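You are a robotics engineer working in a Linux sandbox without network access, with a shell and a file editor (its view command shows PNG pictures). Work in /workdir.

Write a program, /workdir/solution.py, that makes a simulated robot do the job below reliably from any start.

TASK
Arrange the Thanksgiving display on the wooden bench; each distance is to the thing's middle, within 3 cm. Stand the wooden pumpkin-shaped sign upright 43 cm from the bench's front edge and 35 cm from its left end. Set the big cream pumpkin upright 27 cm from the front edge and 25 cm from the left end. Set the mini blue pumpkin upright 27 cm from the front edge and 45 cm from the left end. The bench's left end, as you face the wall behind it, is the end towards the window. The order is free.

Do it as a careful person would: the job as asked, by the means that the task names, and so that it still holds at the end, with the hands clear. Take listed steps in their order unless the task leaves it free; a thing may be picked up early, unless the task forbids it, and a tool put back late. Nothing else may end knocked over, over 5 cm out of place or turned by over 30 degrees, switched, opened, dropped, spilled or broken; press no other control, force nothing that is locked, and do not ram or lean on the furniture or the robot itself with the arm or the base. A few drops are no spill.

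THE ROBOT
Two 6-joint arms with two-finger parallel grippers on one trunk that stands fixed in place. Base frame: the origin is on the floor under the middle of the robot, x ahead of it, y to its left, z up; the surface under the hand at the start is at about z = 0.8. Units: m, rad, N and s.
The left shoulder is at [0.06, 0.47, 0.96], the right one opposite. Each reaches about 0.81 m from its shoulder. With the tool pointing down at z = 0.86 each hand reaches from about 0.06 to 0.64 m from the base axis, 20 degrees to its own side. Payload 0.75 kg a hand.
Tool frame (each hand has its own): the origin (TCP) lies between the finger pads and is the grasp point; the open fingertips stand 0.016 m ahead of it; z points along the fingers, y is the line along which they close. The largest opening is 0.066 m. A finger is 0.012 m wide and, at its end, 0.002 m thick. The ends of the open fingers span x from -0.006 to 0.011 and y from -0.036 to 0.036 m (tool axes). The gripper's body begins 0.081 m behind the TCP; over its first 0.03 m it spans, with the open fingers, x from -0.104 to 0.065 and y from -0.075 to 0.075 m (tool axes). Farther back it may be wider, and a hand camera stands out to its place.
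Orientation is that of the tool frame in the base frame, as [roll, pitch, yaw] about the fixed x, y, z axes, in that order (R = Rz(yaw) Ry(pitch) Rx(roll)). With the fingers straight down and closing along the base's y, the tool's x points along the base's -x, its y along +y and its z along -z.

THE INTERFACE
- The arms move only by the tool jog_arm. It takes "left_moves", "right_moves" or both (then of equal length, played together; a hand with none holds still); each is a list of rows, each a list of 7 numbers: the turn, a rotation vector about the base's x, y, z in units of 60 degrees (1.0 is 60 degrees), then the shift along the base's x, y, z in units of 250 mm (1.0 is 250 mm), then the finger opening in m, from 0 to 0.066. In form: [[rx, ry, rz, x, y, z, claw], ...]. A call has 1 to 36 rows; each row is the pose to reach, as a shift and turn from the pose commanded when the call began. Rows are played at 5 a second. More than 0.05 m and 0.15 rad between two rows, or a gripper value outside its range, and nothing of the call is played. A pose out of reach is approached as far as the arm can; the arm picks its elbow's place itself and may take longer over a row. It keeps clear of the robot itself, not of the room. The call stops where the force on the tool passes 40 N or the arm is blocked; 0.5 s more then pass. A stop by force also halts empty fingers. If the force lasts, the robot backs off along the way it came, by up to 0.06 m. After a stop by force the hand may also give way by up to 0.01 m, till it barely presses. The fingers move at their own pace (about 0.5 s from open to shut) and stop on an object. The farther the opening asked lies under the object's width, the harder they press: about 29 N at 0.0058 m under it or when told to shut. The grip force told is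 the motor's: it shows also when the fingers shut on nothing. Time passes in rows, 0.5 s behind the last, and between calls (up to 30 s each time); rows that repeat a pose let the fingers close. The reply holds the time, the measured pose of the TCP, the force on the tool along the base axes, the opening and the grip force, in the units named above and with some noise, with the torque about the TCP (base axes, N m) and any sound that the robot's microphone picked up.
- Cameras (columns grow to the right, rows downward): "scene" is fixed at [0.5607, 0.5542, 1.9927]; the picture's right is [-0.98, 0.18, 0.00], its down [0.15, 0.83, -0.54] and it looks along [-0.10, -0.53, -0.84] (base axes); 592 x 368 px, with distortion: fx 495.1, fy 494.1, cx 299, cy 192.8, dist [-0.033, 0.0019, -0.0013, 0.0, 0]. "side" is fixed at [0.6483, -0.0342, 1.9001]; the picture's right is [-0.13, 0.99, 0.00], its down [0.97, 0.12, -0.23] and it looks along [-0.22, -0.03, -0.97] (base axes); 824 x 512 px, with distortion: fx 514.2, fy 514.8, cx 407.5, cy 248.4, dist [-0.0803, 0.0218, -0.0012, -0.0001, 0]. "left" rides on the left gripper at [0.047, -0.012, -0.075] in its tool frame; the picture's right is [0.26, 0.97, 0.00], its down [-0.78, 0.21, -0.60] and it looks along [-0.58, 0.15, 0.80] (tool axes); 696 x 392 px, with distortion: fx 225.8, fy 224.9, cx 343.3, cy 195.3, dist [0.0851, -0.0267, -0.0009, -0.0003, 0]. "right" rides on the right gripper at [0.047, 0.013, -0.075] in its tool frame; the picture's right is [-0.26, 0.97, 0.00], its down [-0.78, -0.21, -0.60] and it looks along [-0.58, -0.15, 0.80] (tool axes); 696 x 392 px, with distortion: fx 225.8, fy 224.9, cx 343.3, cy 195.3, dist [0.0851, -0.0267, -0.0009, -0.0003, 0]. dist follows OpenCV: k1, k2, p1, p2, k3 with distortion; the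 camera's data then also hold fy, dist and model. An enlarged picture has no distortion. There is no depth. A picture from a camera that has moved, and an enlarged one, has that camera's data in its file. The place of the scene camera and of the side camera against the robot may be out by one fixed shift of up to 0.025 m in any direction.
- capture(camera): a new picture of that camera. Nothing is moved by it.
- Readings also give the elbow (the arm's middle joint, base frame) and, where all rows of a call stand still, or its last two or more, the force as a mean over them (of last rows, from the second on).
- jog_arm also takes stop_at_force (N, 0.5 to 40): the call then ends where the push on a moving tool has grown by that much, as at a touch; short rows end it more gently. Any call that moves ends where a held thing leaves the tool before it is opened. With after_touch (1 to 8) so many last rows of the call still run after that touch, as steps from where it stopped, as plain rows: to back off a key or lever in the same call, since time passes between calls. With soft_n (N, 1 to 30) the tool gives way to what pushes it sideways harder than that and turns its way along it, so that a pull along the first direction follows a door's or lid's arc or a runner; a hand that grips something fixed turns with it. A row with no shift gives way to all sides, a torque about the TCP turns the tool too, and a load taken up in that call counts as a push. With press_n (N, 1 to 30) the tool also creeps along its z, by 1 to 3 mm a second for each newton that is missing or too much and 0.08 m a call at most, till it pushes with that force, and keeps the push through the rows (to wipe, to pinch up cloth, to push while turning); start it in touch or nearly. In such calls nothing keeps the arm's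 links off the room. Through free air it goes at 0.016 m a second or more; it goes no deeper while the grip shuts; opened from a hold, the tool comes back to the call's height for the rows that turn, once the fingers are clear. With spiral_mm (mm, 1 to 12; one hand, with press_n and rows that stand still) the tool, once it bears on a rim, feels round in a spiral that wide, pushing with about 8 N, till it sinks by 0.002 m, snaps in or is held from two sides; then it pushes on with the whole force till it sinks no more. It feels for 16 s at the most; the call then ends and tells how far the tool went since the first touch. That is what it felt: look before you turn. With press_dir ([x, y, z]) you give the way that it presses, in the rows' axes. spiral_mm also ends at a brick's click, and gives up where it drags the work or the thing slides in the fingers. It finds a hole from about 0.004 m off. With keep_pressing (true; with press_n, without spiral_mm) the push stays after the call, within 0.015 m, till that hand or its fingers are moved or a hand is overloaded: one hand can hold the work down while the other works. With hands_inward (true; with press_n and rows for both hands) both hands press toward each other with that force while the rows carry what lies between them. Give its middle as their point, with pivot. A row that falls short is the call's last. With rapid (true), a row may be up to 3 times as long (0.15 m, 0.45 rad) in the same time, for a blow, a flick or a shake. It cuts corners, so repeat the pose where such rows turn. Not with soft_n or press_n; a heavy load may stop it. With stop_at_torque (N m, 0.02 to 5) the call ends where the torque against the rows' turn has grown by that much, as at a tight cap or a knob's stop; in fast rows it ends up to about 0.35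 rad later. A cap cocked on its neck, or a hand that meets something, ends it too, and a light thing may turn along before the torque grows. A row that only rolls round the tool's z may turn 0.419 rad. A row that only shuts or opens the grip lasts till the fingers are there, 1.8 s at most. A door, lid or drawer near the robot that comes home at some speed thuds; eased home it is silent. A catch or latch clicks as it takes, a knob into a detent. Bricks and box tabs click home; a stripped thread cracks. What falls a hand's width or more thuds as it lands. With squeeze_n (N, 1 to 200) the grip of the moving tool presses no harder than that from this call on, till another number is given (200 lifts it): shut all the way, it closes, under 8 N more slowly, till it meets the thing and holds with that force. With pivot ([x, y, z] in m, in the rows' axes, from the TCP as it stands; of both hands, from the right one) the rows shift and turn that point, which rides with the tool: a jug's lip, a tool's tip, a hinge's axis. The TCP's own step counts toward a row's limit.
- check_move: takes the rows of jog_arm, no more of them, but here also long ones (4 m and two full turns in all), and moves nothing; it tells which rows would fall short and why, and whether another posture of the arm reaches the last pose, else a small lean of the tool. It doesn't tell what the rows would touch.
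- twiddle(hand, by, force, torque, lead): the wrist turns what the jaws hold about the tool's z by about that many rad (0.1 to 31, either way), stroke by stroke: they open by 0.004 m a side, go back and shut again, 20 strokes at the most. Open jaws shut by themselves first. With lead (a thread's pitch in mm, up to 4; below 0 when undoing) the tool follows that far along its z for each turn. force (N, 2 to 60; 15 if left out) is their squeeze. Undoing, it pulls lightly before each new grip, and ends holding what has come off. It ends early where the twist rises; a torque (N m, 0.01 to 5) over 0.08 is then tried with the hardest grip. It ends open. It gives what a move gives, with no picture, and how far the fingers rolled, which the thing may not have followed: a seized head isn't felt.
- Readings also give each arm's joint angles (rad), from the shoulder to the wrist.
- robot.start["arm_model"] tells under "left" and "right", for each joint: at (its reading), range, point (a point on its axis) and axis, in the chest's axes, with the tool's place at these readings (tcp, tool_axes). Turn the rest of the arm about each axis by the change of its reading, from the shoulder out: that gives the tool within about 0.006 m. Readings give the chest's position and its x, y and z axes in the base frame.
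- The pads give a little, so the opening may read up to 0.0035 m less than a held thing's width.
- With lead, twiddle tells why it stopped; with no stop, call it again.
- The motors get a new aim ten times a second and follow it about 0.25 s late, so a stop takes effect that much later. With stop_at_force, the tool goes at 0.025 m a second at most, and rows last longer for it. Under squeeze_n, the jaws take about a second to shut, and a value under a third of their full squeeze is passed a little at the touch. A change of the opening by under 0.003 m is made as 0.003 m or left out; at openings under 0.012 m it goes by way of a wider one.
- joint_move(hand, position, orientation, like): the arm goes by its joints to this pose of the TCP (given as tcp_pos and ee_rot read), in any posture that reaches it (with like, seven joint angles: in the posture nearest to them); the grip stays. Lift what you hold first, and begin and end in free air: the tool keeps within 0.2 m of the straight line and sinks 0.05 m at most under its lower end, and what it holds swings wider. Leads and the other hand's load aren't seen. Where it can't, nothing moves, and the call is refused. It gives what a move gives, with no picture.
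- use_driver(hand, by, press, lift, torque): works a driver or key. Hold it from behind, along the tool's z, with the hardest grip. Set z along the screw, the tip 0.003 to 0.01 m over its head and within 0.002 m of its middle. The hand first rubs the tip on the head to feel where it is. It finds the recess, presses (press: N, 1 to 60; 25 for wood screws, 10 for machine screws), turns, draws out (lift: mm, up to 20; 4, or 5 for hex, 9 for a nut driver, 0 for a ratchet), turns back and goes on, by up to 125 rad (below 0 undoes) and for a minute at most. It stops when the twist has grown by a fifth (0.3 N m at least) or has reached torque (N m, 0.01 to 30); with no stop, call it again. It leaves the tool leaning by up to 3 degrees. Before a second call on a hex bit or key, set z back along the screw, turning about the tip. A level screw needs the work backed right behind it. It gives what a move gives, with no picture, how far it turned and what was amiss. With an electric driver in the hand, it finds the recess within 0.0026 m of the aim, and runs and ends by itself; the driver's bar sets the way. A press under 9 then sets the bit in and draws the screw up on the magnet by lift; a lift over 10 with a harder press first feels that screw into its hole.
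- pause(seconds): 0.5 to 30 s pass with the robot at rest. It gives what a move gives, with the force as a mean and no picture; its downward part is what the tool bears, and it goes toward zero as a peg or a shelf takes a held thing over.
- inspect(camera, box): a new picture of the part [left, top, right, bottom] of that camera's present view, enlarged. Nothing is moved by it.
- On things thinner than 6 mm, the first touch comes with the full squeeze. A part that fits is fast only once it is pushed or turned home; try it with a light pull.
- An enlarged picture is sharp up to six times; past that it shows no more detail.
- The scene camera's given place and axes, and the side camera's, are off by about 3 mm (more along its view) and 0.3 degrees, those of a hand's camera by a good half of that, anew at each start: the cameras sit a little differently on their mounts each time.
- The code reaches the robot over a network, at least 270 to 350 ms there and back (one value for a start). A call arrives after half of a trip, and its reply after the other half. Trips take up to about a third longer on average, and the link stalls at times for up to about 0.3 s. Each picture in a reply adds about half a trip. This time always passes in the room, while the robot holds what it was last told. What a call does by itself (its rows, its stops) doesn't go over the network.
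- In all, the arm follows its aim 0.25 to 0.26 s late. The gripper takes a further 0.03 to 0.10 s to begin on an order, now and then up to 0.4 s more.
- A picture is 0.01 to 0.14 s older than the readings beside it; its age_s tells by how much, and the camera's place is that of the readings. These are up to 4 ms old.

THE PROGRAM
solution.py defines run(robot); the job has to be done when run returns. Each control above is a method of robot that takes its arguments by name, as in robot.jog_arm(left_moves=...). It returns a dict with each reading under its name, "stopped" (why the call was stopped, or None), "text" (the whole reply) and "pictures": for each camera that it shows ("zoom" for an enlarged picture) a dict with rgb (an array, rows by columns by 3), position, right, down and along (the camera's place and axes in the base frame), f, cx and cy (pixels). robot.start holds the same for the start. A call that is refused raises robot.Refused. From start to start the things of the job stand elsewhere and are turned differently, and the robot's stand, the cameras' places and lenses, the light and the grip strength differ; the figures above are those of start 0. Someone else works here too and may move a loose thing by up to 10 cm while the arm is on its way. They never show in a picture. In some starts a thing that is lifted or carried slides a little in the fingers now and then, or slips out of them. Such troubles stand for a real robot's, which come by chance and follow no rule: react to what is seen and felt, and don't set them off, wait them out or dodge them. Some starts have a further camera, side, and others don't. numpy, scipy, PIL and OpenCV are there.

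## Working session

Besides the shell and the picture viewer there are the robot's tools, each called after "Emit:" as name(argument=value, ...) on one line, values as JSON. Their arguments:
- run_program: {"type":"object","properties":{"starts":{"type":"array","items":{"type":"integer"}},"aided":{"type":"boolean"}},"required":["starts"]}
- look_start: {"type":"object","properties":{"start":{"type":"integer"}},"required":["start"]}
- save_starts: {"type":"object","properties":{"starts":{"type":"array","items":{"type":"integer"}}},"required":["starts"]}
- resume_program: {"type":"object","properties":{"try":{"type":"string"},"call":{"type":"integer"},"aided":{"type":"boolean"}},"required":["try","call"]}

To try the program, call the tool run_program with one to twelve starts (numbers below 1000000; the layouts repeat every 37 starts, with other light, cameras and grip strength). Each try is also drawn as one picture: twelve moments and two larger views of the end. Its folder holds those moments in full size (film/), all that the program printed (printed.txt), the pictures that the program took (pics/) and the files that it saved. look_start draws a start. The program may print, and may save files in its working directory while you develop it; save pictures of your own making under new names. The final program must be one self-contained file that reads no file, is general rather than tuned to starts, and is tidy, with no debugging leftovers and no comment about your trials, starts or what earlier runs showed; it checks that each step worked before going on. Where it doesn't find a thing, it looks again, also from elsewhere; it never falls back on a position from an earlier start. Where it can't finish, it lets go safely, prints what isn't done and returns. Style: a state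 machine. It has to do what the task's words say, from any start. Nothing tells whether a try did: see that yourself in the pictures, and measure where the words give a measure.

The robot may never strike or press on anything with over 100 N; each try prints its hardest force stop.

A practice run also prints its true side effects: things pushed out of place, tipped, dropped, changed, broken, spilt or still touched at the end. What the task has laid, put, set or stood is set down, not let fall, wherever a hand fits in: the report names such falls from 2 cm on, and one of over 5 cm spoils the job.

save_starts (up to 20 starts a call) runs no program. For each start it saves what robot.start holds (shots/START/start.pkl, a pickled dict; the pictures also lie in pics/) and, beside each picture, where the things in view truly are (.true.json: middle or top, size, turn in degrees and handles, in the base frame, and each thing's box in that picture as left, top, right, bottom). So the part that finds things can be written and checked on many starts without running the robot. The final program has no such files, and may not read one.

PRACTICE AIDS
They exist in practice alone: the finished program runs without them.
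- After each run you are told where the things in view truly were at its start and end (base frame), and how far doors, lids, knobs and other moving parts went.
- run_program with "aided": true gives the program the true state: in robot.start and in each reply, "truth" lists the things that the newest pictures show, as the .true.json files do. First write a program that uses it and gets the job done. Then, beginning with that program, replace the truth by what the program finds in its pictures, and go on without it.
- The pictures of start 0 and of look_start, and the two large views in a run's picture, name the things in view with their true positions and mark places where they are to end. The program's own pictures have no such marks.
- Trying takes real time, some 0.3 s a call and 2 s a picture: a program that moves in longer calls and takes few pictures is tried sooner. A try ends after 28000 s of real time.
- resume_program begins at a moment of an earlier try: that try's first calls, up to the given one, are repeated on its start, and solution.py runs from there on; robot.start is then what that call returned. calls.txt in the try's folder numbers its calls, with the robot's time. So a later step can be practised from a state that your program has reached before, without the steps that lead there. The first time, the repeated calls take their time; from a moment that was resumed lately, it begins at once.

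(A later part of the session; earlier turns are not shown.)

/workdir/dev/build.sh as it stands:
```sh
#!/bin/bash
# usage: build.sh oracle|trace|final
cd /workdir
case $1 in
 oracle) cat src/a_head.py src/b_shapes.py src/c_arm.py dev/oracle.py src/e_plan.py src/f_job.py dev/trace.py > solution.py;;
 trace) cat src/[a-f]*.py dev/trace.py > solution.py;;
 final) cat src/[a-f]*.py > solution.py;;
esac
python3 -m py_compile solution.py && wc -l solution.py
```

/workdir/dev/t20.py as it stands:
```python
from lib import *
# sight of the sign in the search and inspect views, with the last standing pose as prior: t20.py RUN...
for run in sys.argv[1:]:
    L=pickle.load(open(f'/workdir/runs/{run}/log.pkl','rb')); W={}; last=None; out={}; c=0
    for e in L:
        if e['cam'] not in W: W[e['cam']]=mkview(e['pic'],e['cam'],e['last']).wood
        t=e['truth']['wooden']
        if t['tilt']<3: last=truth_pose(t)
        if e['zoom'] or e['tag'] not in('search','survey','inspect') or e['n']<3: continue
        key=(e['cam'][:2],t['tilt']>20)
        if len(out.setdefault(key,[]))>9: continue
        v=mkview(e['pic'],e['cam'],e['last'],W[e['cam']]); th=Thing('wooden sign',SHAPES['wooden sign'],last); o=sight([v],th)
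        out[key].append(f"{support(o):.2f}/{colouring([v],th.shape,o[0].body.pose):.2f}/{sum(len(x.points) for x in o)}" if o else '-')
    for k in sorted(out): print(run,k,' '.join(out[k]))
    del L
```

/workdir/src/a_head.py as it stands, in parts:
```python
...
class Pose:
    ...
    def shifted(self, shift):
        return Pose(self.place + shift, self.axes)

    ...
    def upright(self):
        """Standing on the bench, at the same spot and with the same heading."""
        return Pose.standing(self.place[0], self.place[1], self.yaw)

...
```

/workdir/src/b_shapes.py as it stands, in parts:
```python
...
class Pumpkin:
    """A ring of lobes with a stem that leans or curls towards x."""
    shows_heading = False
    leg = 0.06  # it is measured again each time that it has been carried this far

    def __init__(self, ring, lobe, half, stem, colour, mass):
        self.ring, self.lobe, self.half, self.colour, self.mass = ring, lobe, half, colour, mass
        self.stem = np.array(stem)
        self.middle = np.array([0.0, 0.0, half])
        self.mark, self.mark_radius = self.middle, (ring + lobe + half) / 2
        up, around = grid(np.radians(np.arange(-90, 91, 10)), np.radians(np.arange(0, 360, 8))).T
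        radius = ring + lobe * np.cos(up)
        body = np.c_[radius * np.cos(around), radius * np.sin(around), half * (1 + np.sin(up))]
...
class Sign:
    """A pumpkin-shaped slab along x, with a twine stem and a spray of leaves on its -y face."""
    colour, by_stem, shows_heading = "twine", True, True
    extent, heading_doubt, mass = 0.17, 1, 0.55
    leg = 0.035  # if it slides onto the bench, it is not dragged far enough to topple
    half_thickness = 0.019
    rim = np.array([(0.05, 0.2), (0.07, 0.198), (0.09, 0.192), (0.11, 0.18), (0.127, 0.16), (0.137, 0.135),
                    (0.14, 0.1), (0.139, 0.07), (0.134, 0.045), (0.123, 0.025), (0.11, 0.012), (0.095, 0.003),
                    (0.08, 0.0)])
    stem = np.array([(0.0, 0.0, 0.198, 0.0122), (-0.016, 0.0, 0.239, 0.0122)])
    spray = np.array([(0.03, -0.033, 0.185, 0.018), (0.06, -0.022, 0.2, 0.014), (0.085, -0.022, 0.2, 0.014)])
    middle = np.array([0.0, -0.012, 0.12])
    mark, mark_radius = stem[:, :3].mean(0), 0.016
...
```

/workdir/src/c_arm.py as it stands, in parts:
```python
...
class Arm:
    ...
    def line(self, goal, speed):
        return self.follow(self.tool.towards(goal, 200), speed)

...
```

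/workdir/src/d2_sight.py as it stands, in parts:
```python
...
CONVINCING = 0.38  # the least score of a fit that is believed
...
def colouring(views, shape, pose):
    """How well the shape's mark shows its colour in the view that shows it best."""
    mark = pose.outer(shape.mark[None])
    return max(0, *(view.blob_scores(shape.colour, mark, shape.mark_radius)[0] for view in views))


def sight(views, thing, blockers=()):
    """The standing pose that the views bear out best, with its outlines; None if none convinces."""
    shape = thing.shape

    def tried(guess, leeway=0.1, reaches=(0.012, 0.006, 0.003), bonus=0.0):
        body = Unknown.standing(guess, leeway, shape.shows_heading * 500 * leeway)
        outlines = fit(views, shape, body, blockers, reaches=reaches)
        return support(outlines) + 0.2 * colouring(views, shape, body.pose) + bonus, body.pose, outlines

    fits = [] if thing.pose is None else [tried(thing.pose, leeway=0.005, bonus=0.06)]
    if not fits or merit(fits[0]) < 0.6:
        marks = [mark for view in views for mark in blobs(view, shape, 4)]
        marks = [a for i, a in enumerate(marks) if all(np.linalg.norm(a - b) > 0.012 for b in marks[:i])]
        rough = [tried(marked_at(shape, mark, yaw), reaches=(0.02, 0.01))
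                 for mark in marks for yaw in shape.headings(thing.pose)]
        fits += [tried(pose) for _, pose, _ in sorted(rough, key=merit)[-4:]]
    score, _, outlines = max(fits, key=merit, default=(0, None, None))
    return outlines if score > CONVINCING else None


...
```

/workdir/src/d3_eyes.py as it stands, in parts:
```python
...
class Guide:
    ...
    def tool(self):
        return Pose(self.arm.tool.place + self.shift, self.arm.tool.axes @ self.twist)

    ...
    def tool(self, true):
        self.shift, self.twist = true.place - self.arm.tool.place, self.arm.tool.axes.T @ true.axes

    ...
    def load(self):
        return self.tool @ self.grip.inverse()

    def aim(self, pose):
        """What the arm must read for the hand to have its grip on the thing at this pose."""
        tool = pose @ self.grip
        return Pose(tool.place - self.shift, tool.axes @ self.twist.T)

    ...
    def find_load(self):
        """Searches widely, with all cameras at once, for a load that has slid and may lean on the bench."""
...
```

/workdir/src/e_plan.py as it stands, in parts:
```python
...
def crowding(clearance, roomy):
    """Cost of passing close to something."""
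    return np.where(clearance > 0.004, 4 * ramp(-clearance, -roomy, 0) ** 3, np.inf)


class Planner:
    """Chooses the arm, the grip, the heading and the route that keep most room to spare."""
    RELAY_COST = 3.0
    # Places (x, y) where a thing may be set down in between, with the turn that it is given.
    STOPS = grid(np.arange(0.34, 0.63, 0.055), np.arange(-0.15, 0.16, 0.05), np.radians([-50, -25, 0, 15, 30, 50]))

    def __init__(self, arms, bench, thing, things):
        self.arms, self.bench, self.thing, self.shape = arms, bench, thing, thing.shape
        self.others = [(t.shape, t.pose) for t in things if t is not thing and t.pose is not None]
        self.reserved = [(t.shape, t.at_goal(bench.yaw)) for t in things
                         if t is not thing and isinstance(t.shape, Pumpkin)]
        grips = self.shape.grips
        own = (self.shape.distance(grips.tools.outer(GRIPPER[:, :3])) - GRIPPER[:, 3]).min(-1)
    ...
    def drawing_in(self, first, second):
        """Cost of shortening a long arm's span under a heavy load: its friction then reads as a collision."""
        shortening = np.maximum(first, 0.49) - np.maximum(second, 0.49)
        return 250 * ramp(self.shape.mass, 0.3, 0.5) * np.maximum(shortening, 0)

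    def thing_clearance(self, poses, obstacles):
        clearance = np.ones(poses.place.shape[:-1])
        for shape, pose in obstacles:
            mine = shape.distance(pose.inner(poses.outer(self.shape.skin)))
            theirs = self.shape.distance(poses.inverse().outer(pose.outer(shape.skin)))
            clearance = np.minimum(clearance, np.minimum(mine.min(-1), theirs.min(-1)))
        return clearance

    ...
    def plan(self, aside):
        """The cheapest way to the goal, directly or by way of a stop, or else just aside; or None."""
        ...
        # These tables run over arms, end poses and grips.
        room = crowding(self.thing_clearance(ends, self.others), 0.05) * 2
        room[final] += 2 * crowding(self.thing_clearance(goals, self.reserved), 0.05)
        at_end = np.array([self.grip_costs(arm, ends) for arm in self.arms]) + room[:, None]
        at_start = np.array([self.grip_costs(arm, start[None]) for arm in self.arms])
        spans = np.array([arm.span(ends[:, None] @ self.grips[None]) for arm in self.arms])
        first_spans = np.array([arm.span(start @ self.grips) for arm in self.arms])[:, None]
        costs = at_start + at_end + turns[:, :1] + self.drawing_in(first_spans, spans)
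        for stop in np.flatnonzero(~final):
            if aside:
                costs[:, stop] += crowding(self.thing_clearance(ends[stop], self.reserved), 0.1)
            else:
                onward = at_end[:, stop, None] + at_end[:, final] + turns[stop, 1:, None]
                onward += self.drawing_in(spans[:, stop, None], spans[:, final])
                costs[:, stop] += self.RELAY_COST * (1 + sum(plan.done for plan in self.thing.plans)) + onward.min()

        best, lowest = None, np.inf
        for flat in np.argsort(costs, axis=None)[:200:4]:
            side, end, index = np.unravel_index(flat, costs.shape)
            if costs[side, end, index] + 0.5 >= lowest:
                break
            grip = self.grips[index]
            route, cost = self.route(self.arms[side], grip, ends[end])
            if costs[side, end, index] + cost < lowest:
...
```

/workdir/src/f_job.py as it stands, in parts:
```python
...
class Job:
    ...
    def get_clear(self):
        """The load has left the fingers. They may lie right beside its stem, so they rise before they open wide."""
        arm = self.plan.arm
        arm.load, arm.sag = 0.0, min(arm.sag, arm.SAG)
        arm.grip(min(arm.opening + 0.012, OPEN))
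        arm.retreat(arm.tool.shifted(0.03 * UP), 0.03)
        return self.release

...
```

```bash
cd /workdir && python3 - <<'EOF'
def sub(path, old, new):
    s=open(path).read()
    assert s.count(old)==1,(path,old,s.count(old))
    open(path,'w').write(s.replace(old,new))
sub('src/d2_sight.py','''    score, _, outlines = max(fits, key=merit, default=(0, None, None))
    return outlines if score > CONVINCING else None
''','''    score, pose, outlines = max(fits, key=merit, default=(0, None, None))
    return outlines if score > CONVINCING and colouring(views, shape, pose) >= shape.least_colouring else None
''')
sub('src/b_shapes.py','''    leg = 0.06  # it is measured again each time that it has been carried this far
''','''    least_colouring = 0.0
    leg = 0.06  # it is measured again each time that it has been carried this far
''')
sub('src/b_shapes.py','''    leg = 0.035  # if it slides''','''    least_colouring = 0.25  # only its stem in the air shows that it is standing
    leg = 0.035  # if it slides''')
sub('src/e_plan.py','''        for stop in np.flatnonzero(~final):
            if aside:
                costs[:, stop] += crowding(self.thing_clearance(ends[stop], self.reserved), 0.1)
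            else:
                onward = at_end[:, stop, None] + at_end[:, final] + turns[stop, 1:, None]
                onward += self.drawing_in(spans[:, stop, None], spans[:, final])
                costs[:, stop] += self.RELAY_COST * (1 + sum(plan.done for plan in self.thing.plans)) + onward.min()
''','''        carries = sum(plan.done for plan in self.thing.plans)
        for stop in np.flatnonzero(~final):
            if carries >= self.MAX_STOPS:
                costs[:, stop] = np.inf
            elif aside:
                costs[:, stop] += crowding(self.thing_clearance(ends[stop], self.reserved), 0.1)
            else:
                onward = at_end[:, stop, None] + at_end[:, final] + turns[stop, 1:, None]
                onward += self.drawing_in(spans[:, stop, None], spans[:, final])
                costs[:, stop] += self.RELAY_COST * (1 + carries) + onward.min()
''')
sub('src/e_plan.py','''    RELAY_COST = 3.0
''','''    RELAY_COST = 3.0
    MAX_STOPS = 4
''')
EOF
dev/build.sh trace; cd dev; python3 t20.py 025_start3100 025_start3201 025_start3202 025_start3203 025_start3204 025_start3205 2>&1 | tail -40
```

```text
1566 solution.py
025_start3100 ('le', False) - 0.41/0.60/187 - - -
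025_start3100 ('le', True) - - - - - - - - - -
025_start3100 ('ri', True) - - - - -
025_start3100 ('sc', False) 0.58/0.66/182 0.58/0.67/182 0.58/0.67/182 0.58/0.66/182 0.59/0.64/183 0.56/0.66/182
025_start3100 ('sc', True) - - - - - - - - - -
025_start3100 ('si', False) 0.39/0.88/74 0.39/0.88/74 0.37/0.89/74 0.41/0.88/74 0.57/0.90/82 0.57/0.91/82
025_start3100 ('si', True) - - - - - - - - - -
025_start3201 ('le', False) - 0.36/0.69/187 - - -
025_start3201 ('sc', False) 0.50/0.61/183 0.51/0.71/183 0.46/0.62/183 0.48/0.59/183 0.50/0.60/183 0.47/0.66/183 0.46/0.62/183 0.49/0.63/184 0.51/0.67/182 0.56/0.70/183
025_start3201 ('si', False) 0.59/0.66/182 0.56/0.67/182 0.56/0.68/182 0.58/0.67/182 0.57/0.66/182 0.56/0.66/182 0.59/0.67/182 0.54/0.63/183 0.53/0.62/183 0.61/0.62/116
025_start3202 ('le', False) - 0.36/0.34/187 - - -
025_start3202 ('le', True) - - - - - - - - - -
025_start3202 ('sc', False) 0.51/0.62/183 0.53/0.63/182 0.55/0.63/183 0.53/0.64/183 0.53/0.62/183 0.55/0.68/182 0.56/0.70/183
025_start3202 ('sc', True) - - - - - - - - - -
025_start3202 ('si', False) 0.39/0.88/126 0.39/0.86/126 0.41/0.86/126 0.40/0.85/126 0.41/0.85/126 0.41/0.88/126 0.39/0.90/126
025_start3202 ('si', True) 0.28/0.60/72 0.29/0.71/66 - 0.27/0.69/64 0.29/0.69/64 0.27/0.67/65 0.26/0.68/67 0.26/0.65/67 0.30/0.69/64 0.29/0.71/65
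025_start3203 ('le', False) - 0.37/0.46/185 - - -
025_start3203 ('sc', False) 0.54/0.66/182 0.52/0.65/182 0.54/0.66/182 0.52/0.69/182 0.57/0.62/182 0.57/0.73/182 0.56/0.64/182 0.64/0.73/85 0.63/0.73/85 0.61/0.72/86
025_start3203 ('si', False) 0.49/0.80/71 0.48/0.82/71 0.48/0.79/71 0.50/0.80/73 0.47/0.80/71 0.40/0.80/74 0.37/0.75/83 0.35/0.78/126 0.34/0.74/126 0.27/0.80/126
025_start3204 ('le', False) - 0.41/0.51/162 - - -
025_start3204 ('sc', False) 0.60/0.63/182 0.60/0.63/182 0.59/0.65/182 0.58/0.71/182 0.61/0.71/182 0.60/0.62/182 0.62/0.66/182 0.61/0.70/79 0.60/0.69/79
025_start3204 ('si', False) 0.38/0.85/126 0.37/0.83/126 0.38/0.78/126 0.38/0.81/126 0.37/0.81/126 0.39/0.79/126 0.37/0.78/127 0.38/0.84/126 0.41/0.83/126
025_start3205 ('le', False) - 0.52/0.50/187 - - -
025_start3205 ('le', True) - - - - - - - - - -
025_start3205 ('sc', False) 0.54/0.67/183 0.48/0.65/183 0.53/0.70/183 0.54/0.66/183 0.50/0.64/183 0.53/0.71/183 0.52/0.66/183
025_start3205 ('sc', True) - - - - - - - - - -
025_start3205 ('si', False) 0.60/0.83/115 0.60/0.83/115 0.61/0.83/115 0.59/0.83/115 0.60/0.84/115 0.60/0.82/115 0.60/0.81/115
025_start3205 ('si', True) - - - - - - 0.24/0.70/115 0.25/0.71/115 - -
```

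Emit:
run_program(starts=[3100,3202,3205,3206,3207,3208], aided=true)

```text
start 3100: the program ran to its end; ended at 420 s after 204 calls; force stops 0; side effects: thankful sign tipped; picture: runs/026_start3100/film.png
truly, at the start (base frame, m): wooden pumpkin sign middle [0.541, -0.201, 0.922], turned 0.0 degrees; decorating bench middle [0.666, -0.64, 0.4], turned 0.0 degrees; cream pumpkin middle [0.271, -0.007, 0.856], turned 33.0 degrees; mini pumpkin middle [0.304, -0.166, 0.83], turned 106.0 degrees; left bench drawer middle [0.407, -0.027, 0.669], slid to 0.0 (shut 0.0, open 0.36)
truly, at the end (base frame, m): wooden pumpkin sign middle [0.538, -0.317, 0.822], turned 0.0 degrees; decorating bench middle [0.666, -0.64, 0.4], turned 0.0 degrees; cream pumpkin middle [0.468, 0.123, 0.856], turned 36.0 degrees; mini pumpkin middle [0.471, -0.077, 0.83], turned 107.0 degrees
truly, parts that move: left bench drawer slides from 0 (shut) to 360 (open) mm: 0 at the start, 0 to 0 on the way, 0 at the end
                                                                                                                                                                                                                                                                                                                                                                                                                                                                                                                                                                                                                                                                                                                                                                                                                                                                                                                                                                                                                                                                                                                                                                                                                                                                                                                                                                                                 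                                                                                                                                                                                                                                                                                                                                                                                                                                                                                                                                                                                                                                                                                                                                                                                                                                                                                                                                                                                                                                                                                                                        
END cream [-2  3] t0 wooden [ -92 -337] t81 mini [1 3] t0 tries [1, 1, 1]

start 3202: the program ran to its end; ended at 893 s after 504 calls; force stops 3, the hardest at 40 N; side effects: none; picture: runs/026_start3202/film.png
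truly, at the start (base frame, m): wooden pumpkin sign middle [0.576, -0.188, 0.922], turned 0.0 degrees; decorating bench middle [0.666, -0.64, 0.4], turned 0.0 degrees; cream pumpkin middle [0.298, -0.004, 0.856], turned 93.0 degrees; mini pumpkin middle [0.293, -0.19, 0.83], turned 65.0 degrees; tall foam gourd middle [0.35, -1.0, 0.869], turned 0.0 degrees; left bench drawer middle [0.407, -0.027, 0.669], slid to 0.0 (shut 0.0, open 0.36)
truly, at the end (base frame, m): wooden pumpkin sign middle [0.633, 0.017, 0.922], turned 65.0 degrees; decorating bench middle [0.666, -0.64, 0.4], turned 0.0 degrees; cream pumpkin middle [0.471, 0.12, 0.856], turned 93.0 degrees; mini pumpkin middle [0.469, -0.079, 0.83], turned 41.0 degrees
truly, parts that move: left bench drawer slides from 0 (shut) to 360 (open) mm: 0 at the start, 0 to 0 on the way, 0 at the end
                                                                                                                                                                                                                                                                                                                                                                                                                                                                                                                                                                                                                                                                                                                                                                                                                                                                                                                                                                                                                                                                                                                                                                                                                                                                                                                                                                                                                                                                                                                                                                                    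                                                                                                                                                                                                                                                                                                                                                                                                                                                                                                                                                                                                                                                                                                                                                                                                                                                                                                                                          
END cream [1 0] t0 wooden [ 3 -3] t1 mini [-1  1] t0 tries [3, 8, 1]

start 3205: the program ran to its end; ended at 758 s after 435 calls; force stops 0; side effects: none; picture: runs/026_start3205/film.png
truly, at the start (base frame, m): wooden pumpkin sign middle [0.612, -0.244, 0.922], turned 0.0 degrees; decorating bench middle [0.666, -0.64, 0.4], turned 0.0 degrees; cream pumpkin middle [0.352, -0.084, 0.856], turned -64.0 degrees; mini pumpkin middle [0.339, -0.231, 0.83], turned 151.0 degrees; left bench drawer middle [0.407, -0.027, 0.669], slid to 0.0 (shut 0.0, open 0.36)
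truly, at the end (base frame, m): wooden pumpkin sign middle [0.631, 0.017, 0.922], turned 17.0 degrees; decorating bench middle [0.666, -0.64, 0.4], turned 0.0 degrees; cream pumpkin middle [0.471, 0.118, 0.856], turned 2.0 degrees; mini pumpkin middle [0.471, -0.082, 0.83], turned 150.0 degrees
truly, parts that move: left bench drawer slides from 0 (shut) to 360 (open) mm: 0 at the start, 0 to 0 on the way, 0 at the end
                                                                                                                                                                                                                                                                                                                                                                                                                                                                                                                                                                                                                                                                                                                                                                                                                                                                                                                                                                                                                                                                                                                                                                                                                                                                                                                                                                                                                                                                                                                                                                                                                                                                                                                                                                                                                                                                                                                                                                                                                                                    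                                                                                                                                                                                                                                                                                                                                                                                                                                                                        
END cream [ 1 -2] t0 wooden [ 1 -3] t1 mini [ 1 -2] t0 tries [2, 6, 1]

start 3206: the program ran to its end; ended at 613 s after 335 calls; force stops 0; side effects: thankful sign tipped; picture: runs/026_start3206/film.png
truly, at the start (base frame, m): wooden pumpkin sign middle [0.543, -0.103, 0.922], turned 0.0 degrees; decorating bench middle [0.666, -0.54, 0.4], turned 0.0 degrees; cream pumpkin middle [0.266, 0.102, 0.856], turned 130.0 degrees; mini pumpkin middle [0.305, -0.095, 0.83], turned -34.0 degrees; tall foam gourd middle [0.35, -0.9, 0.869], turned 0.0 degrees; middle bench drawer middle [0.407, -0.54, 0.669], slid to 0.0 (shut 0.0, open 0.36); fabric maple leaf middle [0.515, -0.963, 0.8], its own corners [[0.556, -0.949, 0.8], [0.478, -0.939, 0.8], [0.469, -0.983, 0.8], [0.554, -0.994, 0.8]], 100% lying open; left bench drawer middle [0.407, 0.073, 0.669], slid to 0.0 (shut 0.0, open 0.36); tall foam gourd middle [0.35, -1.051, 0.869], turned 0.0 degrees
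truly, at the end (base frame, m): wooden pumpkin sign middle [0.51, -0.188, 0.822], turned 7.0 degrees; decorating bench middle [0.666, -0.54, 0.4], turned 0.0 degrees; cream pumpkin middle [0.471, 0.221, 0.856], turned 158.0 degrees; mini pumpkin middle [0.472, 0.017, 0.83], turned -56.0 degrees; tall foam gourd middle [0.35, -0.9, 0.869], turned 0.0 degrees; middle bench drawer middle [0.407, -0.54, 0.669], slid to 0.0 (shut 0.0, open 0.36)
truly, parts that move: middle bench drawer slides from 0 (shut) to 360 (open) mm: 0 at the start, 0 to 0 on the way, 0 at the end; left bench drawer slides from 0 (shut) to 360 (open) mm: 0 at the start, 0 to 0 on the way, 0 at the end
                                                                                                                                                                                                                                                                                                                                                                                                                                                                                                                                                                                                                                                                                                                                                                                                                                                                                                                                                                                                                                                                                                                                                                                                                                                                                                                                                                                                                                                                                                                                                                                                                                                                                                                                                                                   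                                                                                                                                                                                                                                                                                                                                                                                                                                                                                                                                                                                                                                                                                                                                      
END cream [1 1] t0 wooden [-120 -308] t81 mini [ 2 -3] t0 tries [2, 3, 1]

start 3207: the program ran to its end; ended at 696 s after 403 calls; force stops 7, the hardest at 40 N; side effects: none; picture: runs/026_start3207/film.png
truly, at the start (base frame, m): wooden pumpkin sign middle [0.637, -0.145, 0.922], turned 0.0 degrees; decorating bench middle [0.666, -0.69, 0.4], turned 0.0 degrees; cream pumpkin middle [0.309, 0.052, 0.856], turned 39.0 degrees; mini pumpkin middle [0.333, -0.106, 0.83], turned -10.0 degrees; left bench drawer middle [0.407, -0.077, 0.669], slid to 0.0 (shut 0.0, open 0.36)
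truly, at the end (base frame, m): wooden pumpkin sign middle [0.634, -0.029, 0.922], turned 11.0 degrees; decorating bench middle [0.666, -0.69, 0.4], turned 0.0 degrees; cream pumpkin middle [0.473, 0.069, 0.856], turned 45.0 degrees; mini pumpkin middle [0.471, -0.132, 0.83], turned -25.0 degrees
truly, parts that move: left bench drawer slides from 0 (shut) to 360 (open) mm: 0 at the start, 0 to 0 on the way, 0 at the end
                                                                                                                                                                                                                                                                                                                                                                                                                                                                                                                                                                                                                                                                                                                                                                                                                                                                                                                                                                                                                                                                                                                                                                                                                                                                                                                                                                                                                                                                                                                                                                                                                                                                                                                                                                                                                                                                                                                                                                                                                                                  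                                                                                                                                                                                                                                                                                                                                                                                                                                                                            
END cream [ 3 -1] t0 wooden [4 1] t1 mini [ 1 -2] t0 tries [2, 5, 1]

start 3208: the program ran to its end; ended at 650 s after 324 calls; force stops 0; side effects: thankful sign tipped; picture: runs/026_start3208/film.png
truly, at the start (base frame, m): wooden pumpkin sign middle [0.578, -0.272, 0.922], turned 0.0 degrees; decorating bench middle [0.666, -0.64, 0.4], turned 0.0 degrees; cream pumpkin middle [0.371, -0.105, 0.856], turned -164.0 degrees; mini pumpkin middle [0.337, -0.259, 0.83], turned 14.0 degrees
truly, at the end (base frame, m): wooden pumpkin sign middle [0.603, -0.345, 0.822], turned 19.0 degrees; decorating bench middle [0.666, -0.64, 0.4], turned 0.0 degrees; cream pumpkin middle [0.468, 0.121, 0.856], turned -159.0 degrees; mini pumpkin middle [0.47, -0.08, 0.83], turned 44.0 degrees
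truly, parts that move: left bench drawer slides from 0 (shut) to 360 (open) mm: 0 at the start, 0 to 0 on the way, 0 at the end
                                                                                                                                                                                                                                                                                                                                                                                                                                                                                                                                                                                                                                                                                                                                                                                                                                                                                                                                                                                                                                                                                                                                                                                                                                                                                                                                                                                                                                                                                                                                                                                                                                                                                                                                                                                                                                                                                                                                                                                                                                                                                                                                                                                                                                                                                                                                                               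                                                                                                                                                          
END cream [-2  1] t0 wooden [ -27 -365] t81 mini [0 0] t0 tries [1, 4, 1]
```

```bash
cd /workdir && for r in 3100 3206 3208; do echo "=== $r"; grep -v '^\s*$' runs/026_start$r/printed.txt | awk '/INJECT/{buf=""} {buf=buf"\n"$0} /t81|t8[0-9]\]/{ if(!done){print buf; done=1} }' | cut -c1-210 | tail -45; done
```

```text
=== 3100

INJECT rows 1+2 of 10 claw 22.6 move [-6. 36.  6.]
96 172s carry R [ 0.523 -0.145  1.056] w15.4 F8 Fz0    [wooden [ 0.538 -0.238  0.917] y-1 t18]
97 175s get_clear R [ 0.522 -0.145  1.055] w27.3 F2 Fz-2    [wooden [ 0.538 -0.317  0.822] y0 t81]
=== 3206

INJECT rows 1+3 of 8 claw 23.4 move [18. 19. -2.]
220 356s carry L [ 0.483 -0.044  1.061] w15.5 F7 Fz-1    [wooden [ 0.491 -0.044  0.926] y8 t8]
221 359s get_clear L [ 0.483 -0.044  1.061] w27.5 F3 Fz-2   
222 362s get_clear L [ 0.483 -0.046  1.09 ] w27.5 F6 Fz-2    [wooden [ 0.51  -0.188  0.822] y7 t81]
=== 3208

INJECT rows 2+1 of 10 claw 22.7 move [-7. 35. -4.]
209 384s carry R [ 0.538 -0.189  1.049] w16.0 F16 Fz6    [wooden [ 0.561 -0.224  0.925] y19 t7]
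210 386s get_clear R [ 0.537 -0.19   1.046] w27.9 F13 Fz4   
211 389s get_clear R [ 0.536 -0.19   1.075] w27.9 F4 Fz0    [wooden [ 0.603 -0.345  0.822] y19 t81]
```

```bash
cd /workdir && cat dev/slides.py; python3 dev/slides.py 2>&1 | tail -60; python3 dev/sum.py 024 | grep -E "start|wooden" | cut -c1-170
```

```text
import sys,glob,pickle,numpy as np
from scipy.spatial.transform import Rotation as R
np.set_printoptions(precision=0,suppress=True,linewidth=200)
Z={'cream':.856,'mini':.830,'wooden':.922}; n={k:[0,0] for k in Z}
for d in sorted(sum([glob.glob(f'/workdir/runs/{p}*') for p in sys.argv[1:]],[])):
    try: s,J=pickle.load(open(d+'/jogs.pkl','rb'))
    except Exception: continue
    prev=None; cnt=0
    for j in J:
        if not j['thing']: continue
        k=j['thing'].split()[0]
        if j['tag'] not in('take','lift','carry','level') or k not in j['truth']: prev=None; continue
        r=j['r']; h=j['side']; t=j['truth'][k]; dz=(t['centre'][2]-r[h+'_tcp_pos'][2])*1e3; w=r[h+'_grip_width']*1e3
        if j['tag']=='lift': n[k][0]+=1; cnt+=1; leg=0
        if j['tag']=='carry': n[k][1]+=1; leg+=1
        if prev and j['tag']!='take' and (dz-prev[0]<(-5.5 if j['tag']=='lift' else -3.5)):
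            print(d.split('/')[-1],'lay',int(d.split('start')[1])%37,k,h,'lift#',cnt,j['tag'],leg,f"slid {prev[0]-dz:.0f} h {prev[2]:.0f}>{(t['centre'][2]-Z[k])*1e3:.0f} w {prev[1]:.1f}>{w:.1f} tilt {t['tilt']} force {prev[3]}>{r[h+'_finger_force']}",(r['stopped'] or '')[:17])
        prev=(dz,w,(t['centre'][2]-Z[k])*1e3,r[h+'_finger_force'])
print(n)
{'cream': [0, 0], 'mini': [0, 0], 'wooden': [0, 0]}
024_start3100 ['Not done: the cream pumpkin stands 3 cm from its place.', 'Not done: the wooden sign stands 21 cm from its place.', 'END cream [-1 30] t0 wooden [-174   4
    wooden right RELAY 38 az 7>7 rel 7 D 0.499 yaw 0 w22 F15  z 14..15 dz -2..0 tilt 1/0 sup 0.35 0.63 slid 2 n5 
    wooden left fin 26 az -43>-28 rel -42 D 0.562 yaw 14 w15 F19  z 8..10 dz -6..-1 tilt 7/7 sup 0.36 0.44 slid 23 n3  MOVED UNSEEN INSECURE SEARCH
    wooden left fin 20 az -118>-63 rel -131 D 0.557 yaw 68  F17   ENDS@approach UNSEEN AHEADFAIL SEARCH
    wooden left fin 26 az -29>-29 rel -42 D 0.561 yaw 13  F10   ENDS@approach UNSEEN AHEADFAIL SEARCH
    wooden left fin 20 az -127>-62 rel -140 D 0.559 yaw 78  F19   ENDS@approach UNSEEN AHEADFAIL SEARCH
    wooden left fin 26 az -111>-61 rel -124 D 0.563 yaw 63  F16   ENDS@approach UNSEEN AHEADFAIL SEARCH
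    wooden left fin 26 az 44>-36 rel 31 D 0.565 yaw -67  F7   ENDS@approach UNSEEN AHEADFAIL SEARCH
    wooden left fin 20 az -102>-62 rel -73 D 0.548 yaw 11  F9   ENDS@approach MOVED
    wooden left fin 26 az -53>-28 rel 42 D 0.565 yaw -71  F10   ENDS@approach AHEADFAIL
    wooden left fin 26 az -65>-40 rel 31 D 0.568 yaw -70  F6   ENDS@approach AHEADFAIL
    wooden left fin 26 az -53>-28 rel 42 D 0.565 yaw -70  F8   ENDS@approach AHEADFAIL
    wooden left fin 26 az -53>-28 rel 42 D 0.565 yaw -70  F5   ENDS@approach AHEADFAIL
    wooden left fin 26 az -42>-22 rel 54 D 0.568 yaw -75  F5   ENDS@approach AHEADFAIL
    wooden left fin 26 az -65>-40 rel 31 D 0.568 yaw -70  F6   ENDS@approach AHEADFAIL
    wooden left fin 26 az -42>-22 rel 54 D 0.568 yaw -75  F7   ENDS@approach AHEADFAIL
    wooden left fin 26 az -65>-40 rel 31 D 0.568 yaw -71  F4   ENDS@approach AHEADFAIL
024_start3101 ['END cream [ 1 -1] t0 wooden [ 1 -4] t1 mini [ 1 -1] t0 tries [1, 2, 1]'] ['378s']
    wooden right RELAY 32 az 45>60 rel 45 D 0.537 yaw 15 w22 F22  z 14..16 dz -2..0 tilt 1/1 sup 0.50 0.61 slid 3 n7 
    wooden left fin 20 az -26>-26 rel -40 D 0.558 yaw 15 w19 F18  z 12..20 dz -1..1 tilt 2/0 sup 0.41 0.60 slid 5 n5 
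024_start3102 ['END cream [ 1 -2] t0 wooden [-1 -6] t1 mini [1 2] t0 tries [1, 2, 1]'] ['414s']
    wooden right RELAY 38 az 7>7 rel 7 D 0.481 yaw -0 w22 F14  z 13..18 dz -2..-1 tilt 1/1 sup 0.40 0.53 slid 1 n6 
    wooden left fin 20 az -41>-26 rel -40 D 0.549 yaw 14 w22 F20  z 11..15 dz -1..3 tilt 2/0 sup 0.45 0.50 slid 2 n8 
024_start3103 ['END cream [ 0 -3] t0 wooden [-2 -5] t1 mini [0 9] t0 tries [2, 2, 1]'] ['424s']
    wooden right RELAY 32 az 32>32 rel 33 D 0.516 yaw -0 w22 F16  z 12..15 dz -1..0 tilt 1/1 sup 0.44 0.58 slid 2 n6 
    wooden left fin 32 az -33>-18 rel -33 D 0.528 yaw 14 w22 F16  z 10..15 dz 0..1 tilt 1/1 sup 0.43 0.51 slid 6 n6 
024_start3104 ['END cream [-2  3] t0 wooden [ 0 -1] t1 mini [-1 -3] t0 tries [1, 2, 1]'] ['389s']
    wooden right RELAY 38 az 21>36 rel 21 D 0.524 yaw 15 w22 F19  z 12..15 dz -3..0 tilt 1/1 sup 0.44 0.62 slid 4 n7 
    wooden left fin 20 az -26>-26 rel -40 D 0.551 yaw 15 w22 F16  z 15..20 dz -3..-2 tilt 5/1 sup 0.39 0.58 slid 4 n7 
024_start3105 ['END cream [-2 -1] t0 wooden [-2 -6] t1 mini [-1  7] t0 tries [3, 3, 1]'] ['627s']
    wooden right RELAY 44 az 24>24 rel 24 D 0.496 yaw -0 w0 F11   SLIP
    wooden right RELAY 44 az -10>-10 rel -8 D 0.482 yaw -2 w22 F15  z 9..14 dz 1..2 tilt 3/1 sup 0.47 0.61 slid 2 n8 
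    wooden left fin 26 az -45>-25 rel -42 D 0.536 yaw 18 w22 F19  z 12..19 dz -3..1 tilt 4/0 sup 0.37 0.56 slid 4 n10 
024_start3106 ['END cream [1 3] t0 wooden [-7 -2] t1 mini [0 0] t0 tries [2, 2, 1]'] ['488s']
    wooden right RELAY 26 az 31>61 rel 31 D 0.560 yaw 30 w22 F32  z 1..19 dz -2..0 tilt 2/0 sup 0.41 0.62 slid 7 n18  FORCE
    wooden left fin 20 az -26>-26 rel -51 D 0.545 yaw 26 w22 F22  z 4..23 dz -2..0 tilt 5/1 sup 0.47 0.54 slid 11 n8  LEVEL FORCE INSECURE
024_start3107 ['END cream [-2  2] t0 wooden [-3 -6] t1 mini [ 1 -3] t0 tries [2, 2, 1]'] ['476s']
    wooden right RELAY 38 az 35>50 rel 35 D 0.518 yaw 15 w22 F19  z 8..17 dz -3..0 tilt 4/2 sup 0.44 0.59 slid 6 n8 
    wooden left fin 26 az -28>-28 rel -42 D 0.536 yaw 14 w22 F18  z 13..19 dz -6..-1 tilt 1/0 sup 0.43 0.48 slid 3 n6 
024_start3108 ['END cream [-4  0] t0 wooden [ 2 -9] t1 mini [2 0] t0 tries [1, 2, 1]'] ['429s']
    wooden right RELAY 38 az 21>21 rel 21 D 0.508 yaw 0 w22 F18  z 1..16 dz 0..4 tilt 2/0 sup 0.38 0.65 slid 1 n9 
    wooden left fin 20 az -40>-25 rel -40 D 0.553 yaw 15 w22 F22  z 9..21 dz 2..4 tilt 2/0 sup 0.41 0.45 slid 1 n7 
024_start3109 ['END cream [-1 -1] t0 wooden [-1 -4] t1 mini [9 0] t0 tries [1, 2, 1]'] ['418s']
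    wooden right RELAY 32 az 33>33 rel 33 D 0.531 yaw 0 w22 F18  z 12..16 dz -1..0 tilt 2/0 sup 0.45 0.63 slid 4 n8 
    wooden left fin 32 az -32>-17 rel -33 D 0.530 yaw 15 w22 F19  z 13..15 dz -1..1 tilt 2/1 sup 0.46 0.32 slid 3 n6 
024_start3110 ['END cream [-2  0] t0 wooden [-2 -9] t1 mini [-3 -3] t0 tries [1, 2, 1]'] ['402s']
    wooden right RELAY 26 az 54>69 rel 54 D 0.530 yaw 15 w23 F29  z 3..27 dz -2..0 tilt 3/2 sup 0.55 0.51 slid 2 n9 
    wooden left fin 20 az -26>-26 rel -40 D 0.548 yaw 14 w22 F26  z 0..30 dz -2..0 tilt 2/1 sup 0.41 0.47 slid 8 n10  FORCE
024_start3111 ['END cream [-1  3] t0 wooden [ 3 -4] t1 mini [-5  3] t0 tries [1, 1, 1]'] ['359s']
    wooden right fin 26 az -31>24 rel -31 D 0.552 yaw 55 w22 F15  z 9..18 dz -3..0 tilt 2/1 sup 0.32 0.51 slid 3 n13 
```

```bash
cd /workdir && for r in 026_start3206 026_start3208; do echo "=== $r"; grep -v '^\s*$' runs/$r/printed.txt | awk '/^PLAN/{buf=""} {buf=buf"\n"$0} /t81|t8[0-9]\]/{ if(!done){print buf; done=1} }' | cut -c1-190 | tail -28; done
```

```text
=== 026_start3206

PLAN wooden sign left final=True pitch 26 az -45>-10 rel -54 D 0.538 to [0.625 0.119] yaw 43
196 321s approach L [0.298 0.562 1.103] w55.9 F7 Fz-6   
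197 325s approach L [0.508 0.364 1.098] w55.9 F15 Fz-5   
198 330s approach L [ 0.427 -0.014  1.099] w55.9 F8 Fz1   
201 333s approach L [ 0.424 -0.013  1.062] w55.9 F4 Fz-2   
     ahead True 0.42 E [20  4 -7] [0.  0.5 3.6] est-true [  0 -12   0] yaw -0 z 0/0 tilt 0/1 off [ -6.4 -14.2  76. ]
205 337s align L [ 0.437 -0.036  1.051] w55.9 F6 Fz-2   
     ahead True 0.40 E [21  4 -7] [-0.2  0.5  3.6] est-true [  0 -12   0] yaw -0 z 0/0 tilt 0/1 off [ 0.6 -1.1 48.3]
207 340s align L [ 0.452 -0.05   1.038] w55.9 F7 Fz-3   
     ahead True 0.47 E [23  2 -7] [-0.1  0.4  4. ] est-true [  0 -12   0] yaw -0 z 0/0 tilt 0/1 off [-0.7  0.4 22.4]
209 343s align L [ 0.467 -0.064  1.031] w55.9 F2 Fz1   
     ahead True 0.52 E [22  2 -7] [-0.4 -0.1  4. ] est-true [  0 -12   0] yaw -0 z 0/0 tilt 0/1 off [0.9 1.3 1.1]
211 346s take L [ 0.469 -0.062  1.032] w23.7 F2 Fz1   
212 349s lift L [ 0.469 -0.061  1.039] w22.3 F7 Fz-6    [wooden [ 0.493 -0.064  0.929] y5 t5]
     load 0.58 0.27 E [22  2 -7] [-0.3 -0.1  4. ] est-true [  3 -11   0] yaw -0 z 7/7 tilt 4/5 grip [-11   0 225] slid 2 
216 353s carry L [ 0.465 -0.064  1.047] w22.3 F8 Fz-8    [wooden [ 0.497 -0.062  0.938] y9 t1]
     load 0.60 0.37 E [22  2 -7] [-0.5 -0.2  3.9] est-true [  3 -12  -1] yaw -1 z 15/16 tilt 0/1 grip [-11   1 224] slid 2 
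INJECT rows 1+3 of 8 claw 23.4 move [18. 19. -2.]
220 356s carry L [ 0.483 -0.044  1.061] w15.5 F7 Fz-1    [wooden [ 0.491 -0.044  0.926] y8 t8]
221 359s get_clear L [ 0.483 -0.044  1.061] w27.5 F3 Fz-2   
222 362s get_clear L [ 0.483 -0.046  1.09 ] w27.5 F6 Fz-2    [wooden [ 0.51  -0.188  0.822] y7 t81]
=== 026_start3208

PLAN wooden sign right final=False pitch 44 az 33>33 rel 24 D 0.449 to [ 0.34 -0.05] yaw 9
190 354s approach R [ 0.298 -0.559  1.1  ] w55.7 F4 Fz2   
191 359s approach R [ 0.49  -0.263  1.1  ] w55.7 F12 Fz6   
194 363s approach R [ 0.489 -0.26   1.084] w55.7 F4 Fz-3   
     ahead True 0.35 E [ 0 -7  7] [-0.   1.  -0.9] est-true [ 1 -5  0] yaw 0 z -0/0 tilt 0/1 off [ 0.7  5.4 96.1]
198 367s align R [ 0.516 -0.243  1.051] w55.7 F4 Fz1   
     ahead True 0.38 E [  2 -10   6] [ 0.4  1.  -2.2] est-true [ 1 -5  0] yaw 1 z -0/0 tilt 0/1 off [-0.5  2.2 49.3]
200 370s align R [ 0.532 -0.234  1.034] w55.7 F6 Fz1   
     ahead True 0.39 E [  3 -11   4] [ 1.6  0.9 -2.9] est-true [ 1 -5  0] yaw 1 z -0/0 tilt 0/1 off [-0.7  2.6 22.9]
202 374s align R [ 0.544 -0.223  1.018] w55.7 F6 Fz-4   
     ahead True 0.47 E [  5 -11   2] [ 1.5  1.2 -2.7] est-true [ 1 -5  0] yaw 1 z -0/0 tilt 0/1 off [-0.6 -0.9 -1.8]
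204 376s take R [ 0.545 -0.225  1.019] w22.2 F7 Fz4 stopped in row 5 (right hand): the held thing left the tool; the commanded pose is now the   [wooden [ 0.559 -0.243  0.922] y9 t1]
205 379s lift R [ 0.542 -0.226  1.037] w21.7 F6 Fz-6    [wooden [ 0.556 -0.245  0.94 ] y9 t1]
     load 0.53 0.68 E [  2 -12   3] [ 1.8  0.4 -2.7] est-true [ 1 -6  1] yaw 1 z 19/18 tilt 1/1 grip [ -8   2 221] slid 1 
INJECT rows 2+1 of 10 claw 22.7 move [-7. 35. -4.]
209 384s carry R [ 0.538 -0.189  1.049] w16.0 F16 Fz6    [wooden [ 0.561 -0.224  0.925] y19 t7]
210 386s get_clear R [ 0.537 -0.19   1.046] w27.9 F13 Fz4   
211 389s get_clear R [ 0.536 -0.19   1.075] w27.9 F4 Fz0    [wooden [ 0.603 -0.345  0.822] y19 t81]
```

```bash
cd /workdir && python3 dev/slides.py 01 020 021 022 023 024 2>&1 | tail -80
```

```text
016_start15 lay 15 cream right lift# 2 carry 1 slid 14 h 14>2 w 11.2>11.6 tilt 4 force 33.2>32.9 
016_start35 lay 35 cream left lift# 1 lift 0 slid 6 h 0>0 w 11.0>0.6 tilt 0 force 21.8>0.0 stopped in row 4 
017_start35 lay 35 cream left lift# 1 carry 2 slid 17 h 13>0 w 11.5>0.0 tilt 0 force 22.1>17.1 stopped in row 8 
017_start5 lay 5 cream right lift# 1 carry 1 slid 7 h 15>5 w 11.8>8.9 tilt 11 force 32.7>33.1 
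017_start7 lay 7 cream right lift# 1 carry 2 slid 18 h 10>1 w 19.0>0.0 tilt 2 force 18.4>16.7 stopped in row 7 
017_start7 lay 7 cream left lift# 2 carry 1 slid 23 h 8>0 w 12.0>0.0 tilt 0 force 20.9>16.7 stopped in row 10
017_start7 lay 7 wooden right lift# 4 carry 3 slid 5 h 12>10 w 22.1>21.8 tilt 5 force 20.7>19.2 
020_start0 lay 0 cream left lift# 1 lift 0 slid 13 h 0>0 w 11.0>0.5 tilt 0 force 29.0>0.1 stopped in row 7 
020_start35 lay 35 cream left lift# 1 lift 0 slid 10 h 0>0 w 11.0>0.3 tilt 0 force 21.5>0.0 stopped in row 3 
022_start3010 lay 13 wooden right lift# 3 carry 4 slid 5 h 13>11 w 21.8>21.8 tilt 2 force 33.2>33.0 
022_start3010 lay 13 wooden right lift# 3 carry 6 slid 4 h 15>11 w 21.8>21.8 tilt 3 force 33.5>33.6 
022_start3010 lay 13 wooden left lift# 4 lift 0 slid 32 h 1>0 w 22.2>0.0 tilt 2 force 31.9>26.2 stopped in row 7 
022_start3019 lay 22 cream left lift# 1 carry 1 slid 6 h 12>9 w 19.0>11.7 tilt 5 force 32.5>33.2 
022_start3019 lay 22 cream left lift# 1 carry 2 slid 18 h 9>0 w 11.7>0.0 tilt 0 force 33.2>25.3 stopped in row 9 
024_start3100 lay 29 wooden left lift# 3 carry 1 slid 15 h 10>8 w 22.4>15.4 tilt 7 force 25.1>25.4 
024_start3105 lay 34 wooden right lift# 3 lift 0 slid 30 h 0>-1 w 22.1>0.0 tilt 4 force 30.1>23.2 stopped in row 8 
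024_start3107 lay 36 cream left lift# 1 carry 1 slid 24 h 13>0 w 11.9>0.0 tilt 0 force 27.2>22.0 stopped in row 7 
024_start3107 lay 36 wooden right lift# 3 carry 3 slid 7 h 16>7 w 22.3>22.0 tilt 4 force 27.5>26.9 
024_start3109 lay 1 wooden right lift# 2 carry 4 slid 4 h 11>14 w 22.0>21.8 tilt 2 force 24.8>24.4 
{'cream': [67, 215], 'mini': [64, 202], 'wooden': [95, 481]}
```

```bash
cd /workdir && python3 - <<'EOF'
def sub(path, old, new):
    s=open(path).read()
    assert s.count(old)==1,(path,old,s.count(old))
    open(path,'w').write(s.replace(old,new))
sub('src/f_job.py','''        """The load has left the fingers. They may lie right beside its stem, so they rise before they open wide."""
        arm = self.plan.arm
        arm.load, arm.sag = 0.0, min(arm.sag, arm.SAG)
''','''        """The load has left the fingers but may lean on one: they ease it upright, and rise before they open."""
        arm, guide = self.plan.arm, self.guide
        arm.load, arm.sag = 0.0, min(arm.sag, arm.SAG)
        for _ in range(3):
            guide.find_load()
            if guide.load.tilt < self.LEAN:
                break
            arm.line(arm.tool.shifted((guide.aim(guide.load.upright()).place - arm.tool.place) * [1, 1, 0]), 0.02)
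''')
sub('src/b_shapes.py','leg = 0.035  #','leg = 0.022  #')
EOF
dev/build.sh trace; grep -h -A3 INJECT runs/026_start3202/printed.txt runs/026_start3205/printed.txt runs/026_start3207/printed.txt | cut -c1-200 | head -70
```

```text
1571 solution.py
INJECT rows 0+2 of 9 claw 22.9 move [-19.  23.   3.]
145 267s carry R [ 0.544 -0.15   1.045] w17.5 F5 Fz0    [wooden [ 0.556 -0.175  0.923] y2 t1]
     find 0.62 E [  2 -14   2] [ 3.5  1.1 -3.7] est-true [ -1 -10   0] yaw 1 z 1/1 tilt 2/1 lean [ 1.4 -1.1] grip [ -5   5 247]
149 272s set_down R [ 0.544 -0.147  1.046] w17.3 F2 Fz-1    [wooden [ 0.556 -0.173  0.923] y2 t2]
--
INJECT rows 1+1 of 10 claw 25.8 move [11. 18.  6.]
213 392s carry R [ 0.564 -0.124  1.046] w15.2 F13 Fz-3 stopped in row 7 (right hand): the held thing left the tool; the commanded pose is now the   [wooden [ 0.561 -0.138  0.925] y2 t6]
214 395s get_clear R [ 0.564 -0.124  1.046] w27.4 F8 Fz-2    [wooden [ 0.561 -0.141  0.924] y2 t5]
215 398s get_clear R [ 0.563 -0.125  1.084] w27.4 F15 Fz2    [wooden [ 0.561 -0.153  0.922] y2 t1]
--
INJECT rows 0+2 of 9 claw 25.7 move [-19.  24.   2.]
270 509s carry R [ 0.523 -0.116  1.04 ] w17.0 F5 Fz-5    [wooden [ 0.533 -0.136  0.922] y11 t0]
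     find 0.57 E [  2 -16   2] [ 5.   0.8 -4.5] est-true [ 0 -9 -1] yaw 1 z -1/0 tilt 1/0 lean [0.4 1.3] grip [ -3   4 242]
274 513s set_down R [ 0.525 -0.115  1.039] w16.1 F16 Fz3   
--
INJECT rows 0+2 of 10 claw 24.9 move [12. 20.  3.]
312 582s carry R [ 0.55  -0.089  1.051] w16.6 F14 Fz-1    [wooden [ 0.555 -0.106  0.93 ] y19 t7]
     find 0.53 E [ -1 -17   0] [ 1.4 -3.1  0.5] est-true [ -2 -10   1] yaw 1 z 9/8 tilt 7/7 lean [-3.3 -6. ] grip [ -7 -15 242]
316 588s level R [ 0.545 -0.119  1.044] w16.6 F9 Fz-6    [wooden [ 0.552 -0.121  0.922] y18 t1]
--
INJECT rows 2+1 of 9 claw 25.4 move [-22.  21.   1.]
143 256s carry R [ 0.583 -0.218  1.049] w16.0 F2 Fz0    [wooden [ 0.608 -0.247  0.922] y-2 t1]
144 258s get_clear R [ 0.583 -0.219  1.049] w27.8 F3 Fz-2   
145 261s get_clear R [ 0.584 -0.219  1.076] w27.8 F2 Fz-1   
--
INJECT rows 3+2 of 10 claw 25.4 move [-26.  25.   2.]
177 321s carry R [ 0.556 -0.194  1.045] w17.0 F14 Fz4    [wooden [ 0.563 -0.203  0.924] y-4 t3]
     find 0.67 E [ 3 15  6] [-1.2 -2.9  1.4] est-true [ 5  2 -1] yaw 0 z 1/2 tilt 3/3 lean [ 0.6 -3.4] grip [ -9   1 251]
181 326s level R [ 0.557 -0.208  1.048] w14.4 F1 Fz-1 stopped in row 6 (right hand): the held thing left the tool; the commanded pose is now the   [wooden [ 0.563 -0.211  0.922] y-4 t1]
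--
INJECT rows 2+3 of 8 claw 23.8 move [-13.  21.   6.]
211 386s carry R [ 0.541 -0.187  1.049] w15.4 F1 Fz-1    [wooden [ 0.558 -0.208  0.922] y-3 t1]
212 388s get_clear R [ 0.541 -0.187  1.049] w27.2 F5 Fz-2   
213 391s get_clear R [ 0.541 -0.188  1.074] w27.2 F4 Fz0   
--
INJECT rows 1+1 of 9 claw 23.0 move [-18.  24.   1.]
245 448s carry R [ 0.516 -0.157  1.036] w18.2 F4 Fz-2    [wooden [ 0.52  -0.159  0.924] y3 t3]
     find 0.65 E [ 3 15  6] [-1.  -2.5  3.7] est-true [5 2 0] yaw -0 z 0/1 tilt 3/3 lean [ 0.3 -3.3] grip [ -5  -4 242]
249 454s level R [ 0.517 -0.172  1.036] w18.2 F12 Fz-10    [wooden [ 0.521 -0.167  0.922] y3 t1]
--
INJECT rows 2+2 of 8 claw 22.5 move [-5. 23.  2.]
132 240s carry R [ 0.624 -0.1    1.042] w18.2 F8 Fz-5    [wooden [ 0.638 -0.13   0.924] y4 t3]
     find 0.53 E [6 4 3] [ 3.6  6.3 -3.1] est-true [ 6  5 -4] yaw 1 z -2/2 tilt 4/3 lean [ 0.6 -3.5] grip [-10   8 248]
136 246s level R [ 0.627 -0.115  1.049] w16.2 F1 Fz0 stopped in row 9 (right hand): the held thing left the tool; the commanded pose is now the   [wooden [ 0.638 -0.136  0.922] y2 t1]
--
INJECT rows 0+1 of 9 claw 23.3 move [-5. 22. 12.]
182 323s carry R [ 0.61  -0.079  1.069] w15.1 F3 Fz-2    [wooden [ 0.636 -0.132  0.921] y3 t1]
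183 325s get_clear R [ 0.61 -0.08  1.07] w26.5 F4 Fz-2   
184 328s get_clear R [ 0.611 -0.079  1.1  ] w26.5 F13 Fz2   
--
INJECT rows 1+3 of 8 claw 24.5 move [-3. 22.  1.]
236 409s carry R [ 0.609 -0.051  1.046] w15.5 F5 Fz-1    [wooden [ 0.633 -0.096  0.922] y9 t1]
237 411s get_clear R [ 0.609 -0.051  1.047] w27.5 F9 Fz-2   
238 414s get_clear R [ 0.61  -0.051  1.077] w27.5 F4 Fz-3   
--
INJECT rows 1+1 of 7 claw 25.2 move [-2. 19.  4.]
270 474s carry R [ 0.61  -0.053  1.04 ] w18.5 F15 Fz-10    [wooden [ 0.622 -0.084  0.93 ] y13 t6]
     find 0.52 E [12 -1  6] [7.3 4.  1.3] est-true [ 6  6 -3] yaw 1 z 5/8 tilt 6/6 lean [-5.5 -1.4] grip [-11   8 242]
274 480s level R [ 0.589 -0.063  1.038] w18.5 F5 Fz-4    [wooden [ 0.61  -0.091  0.923] y12 t3]
```

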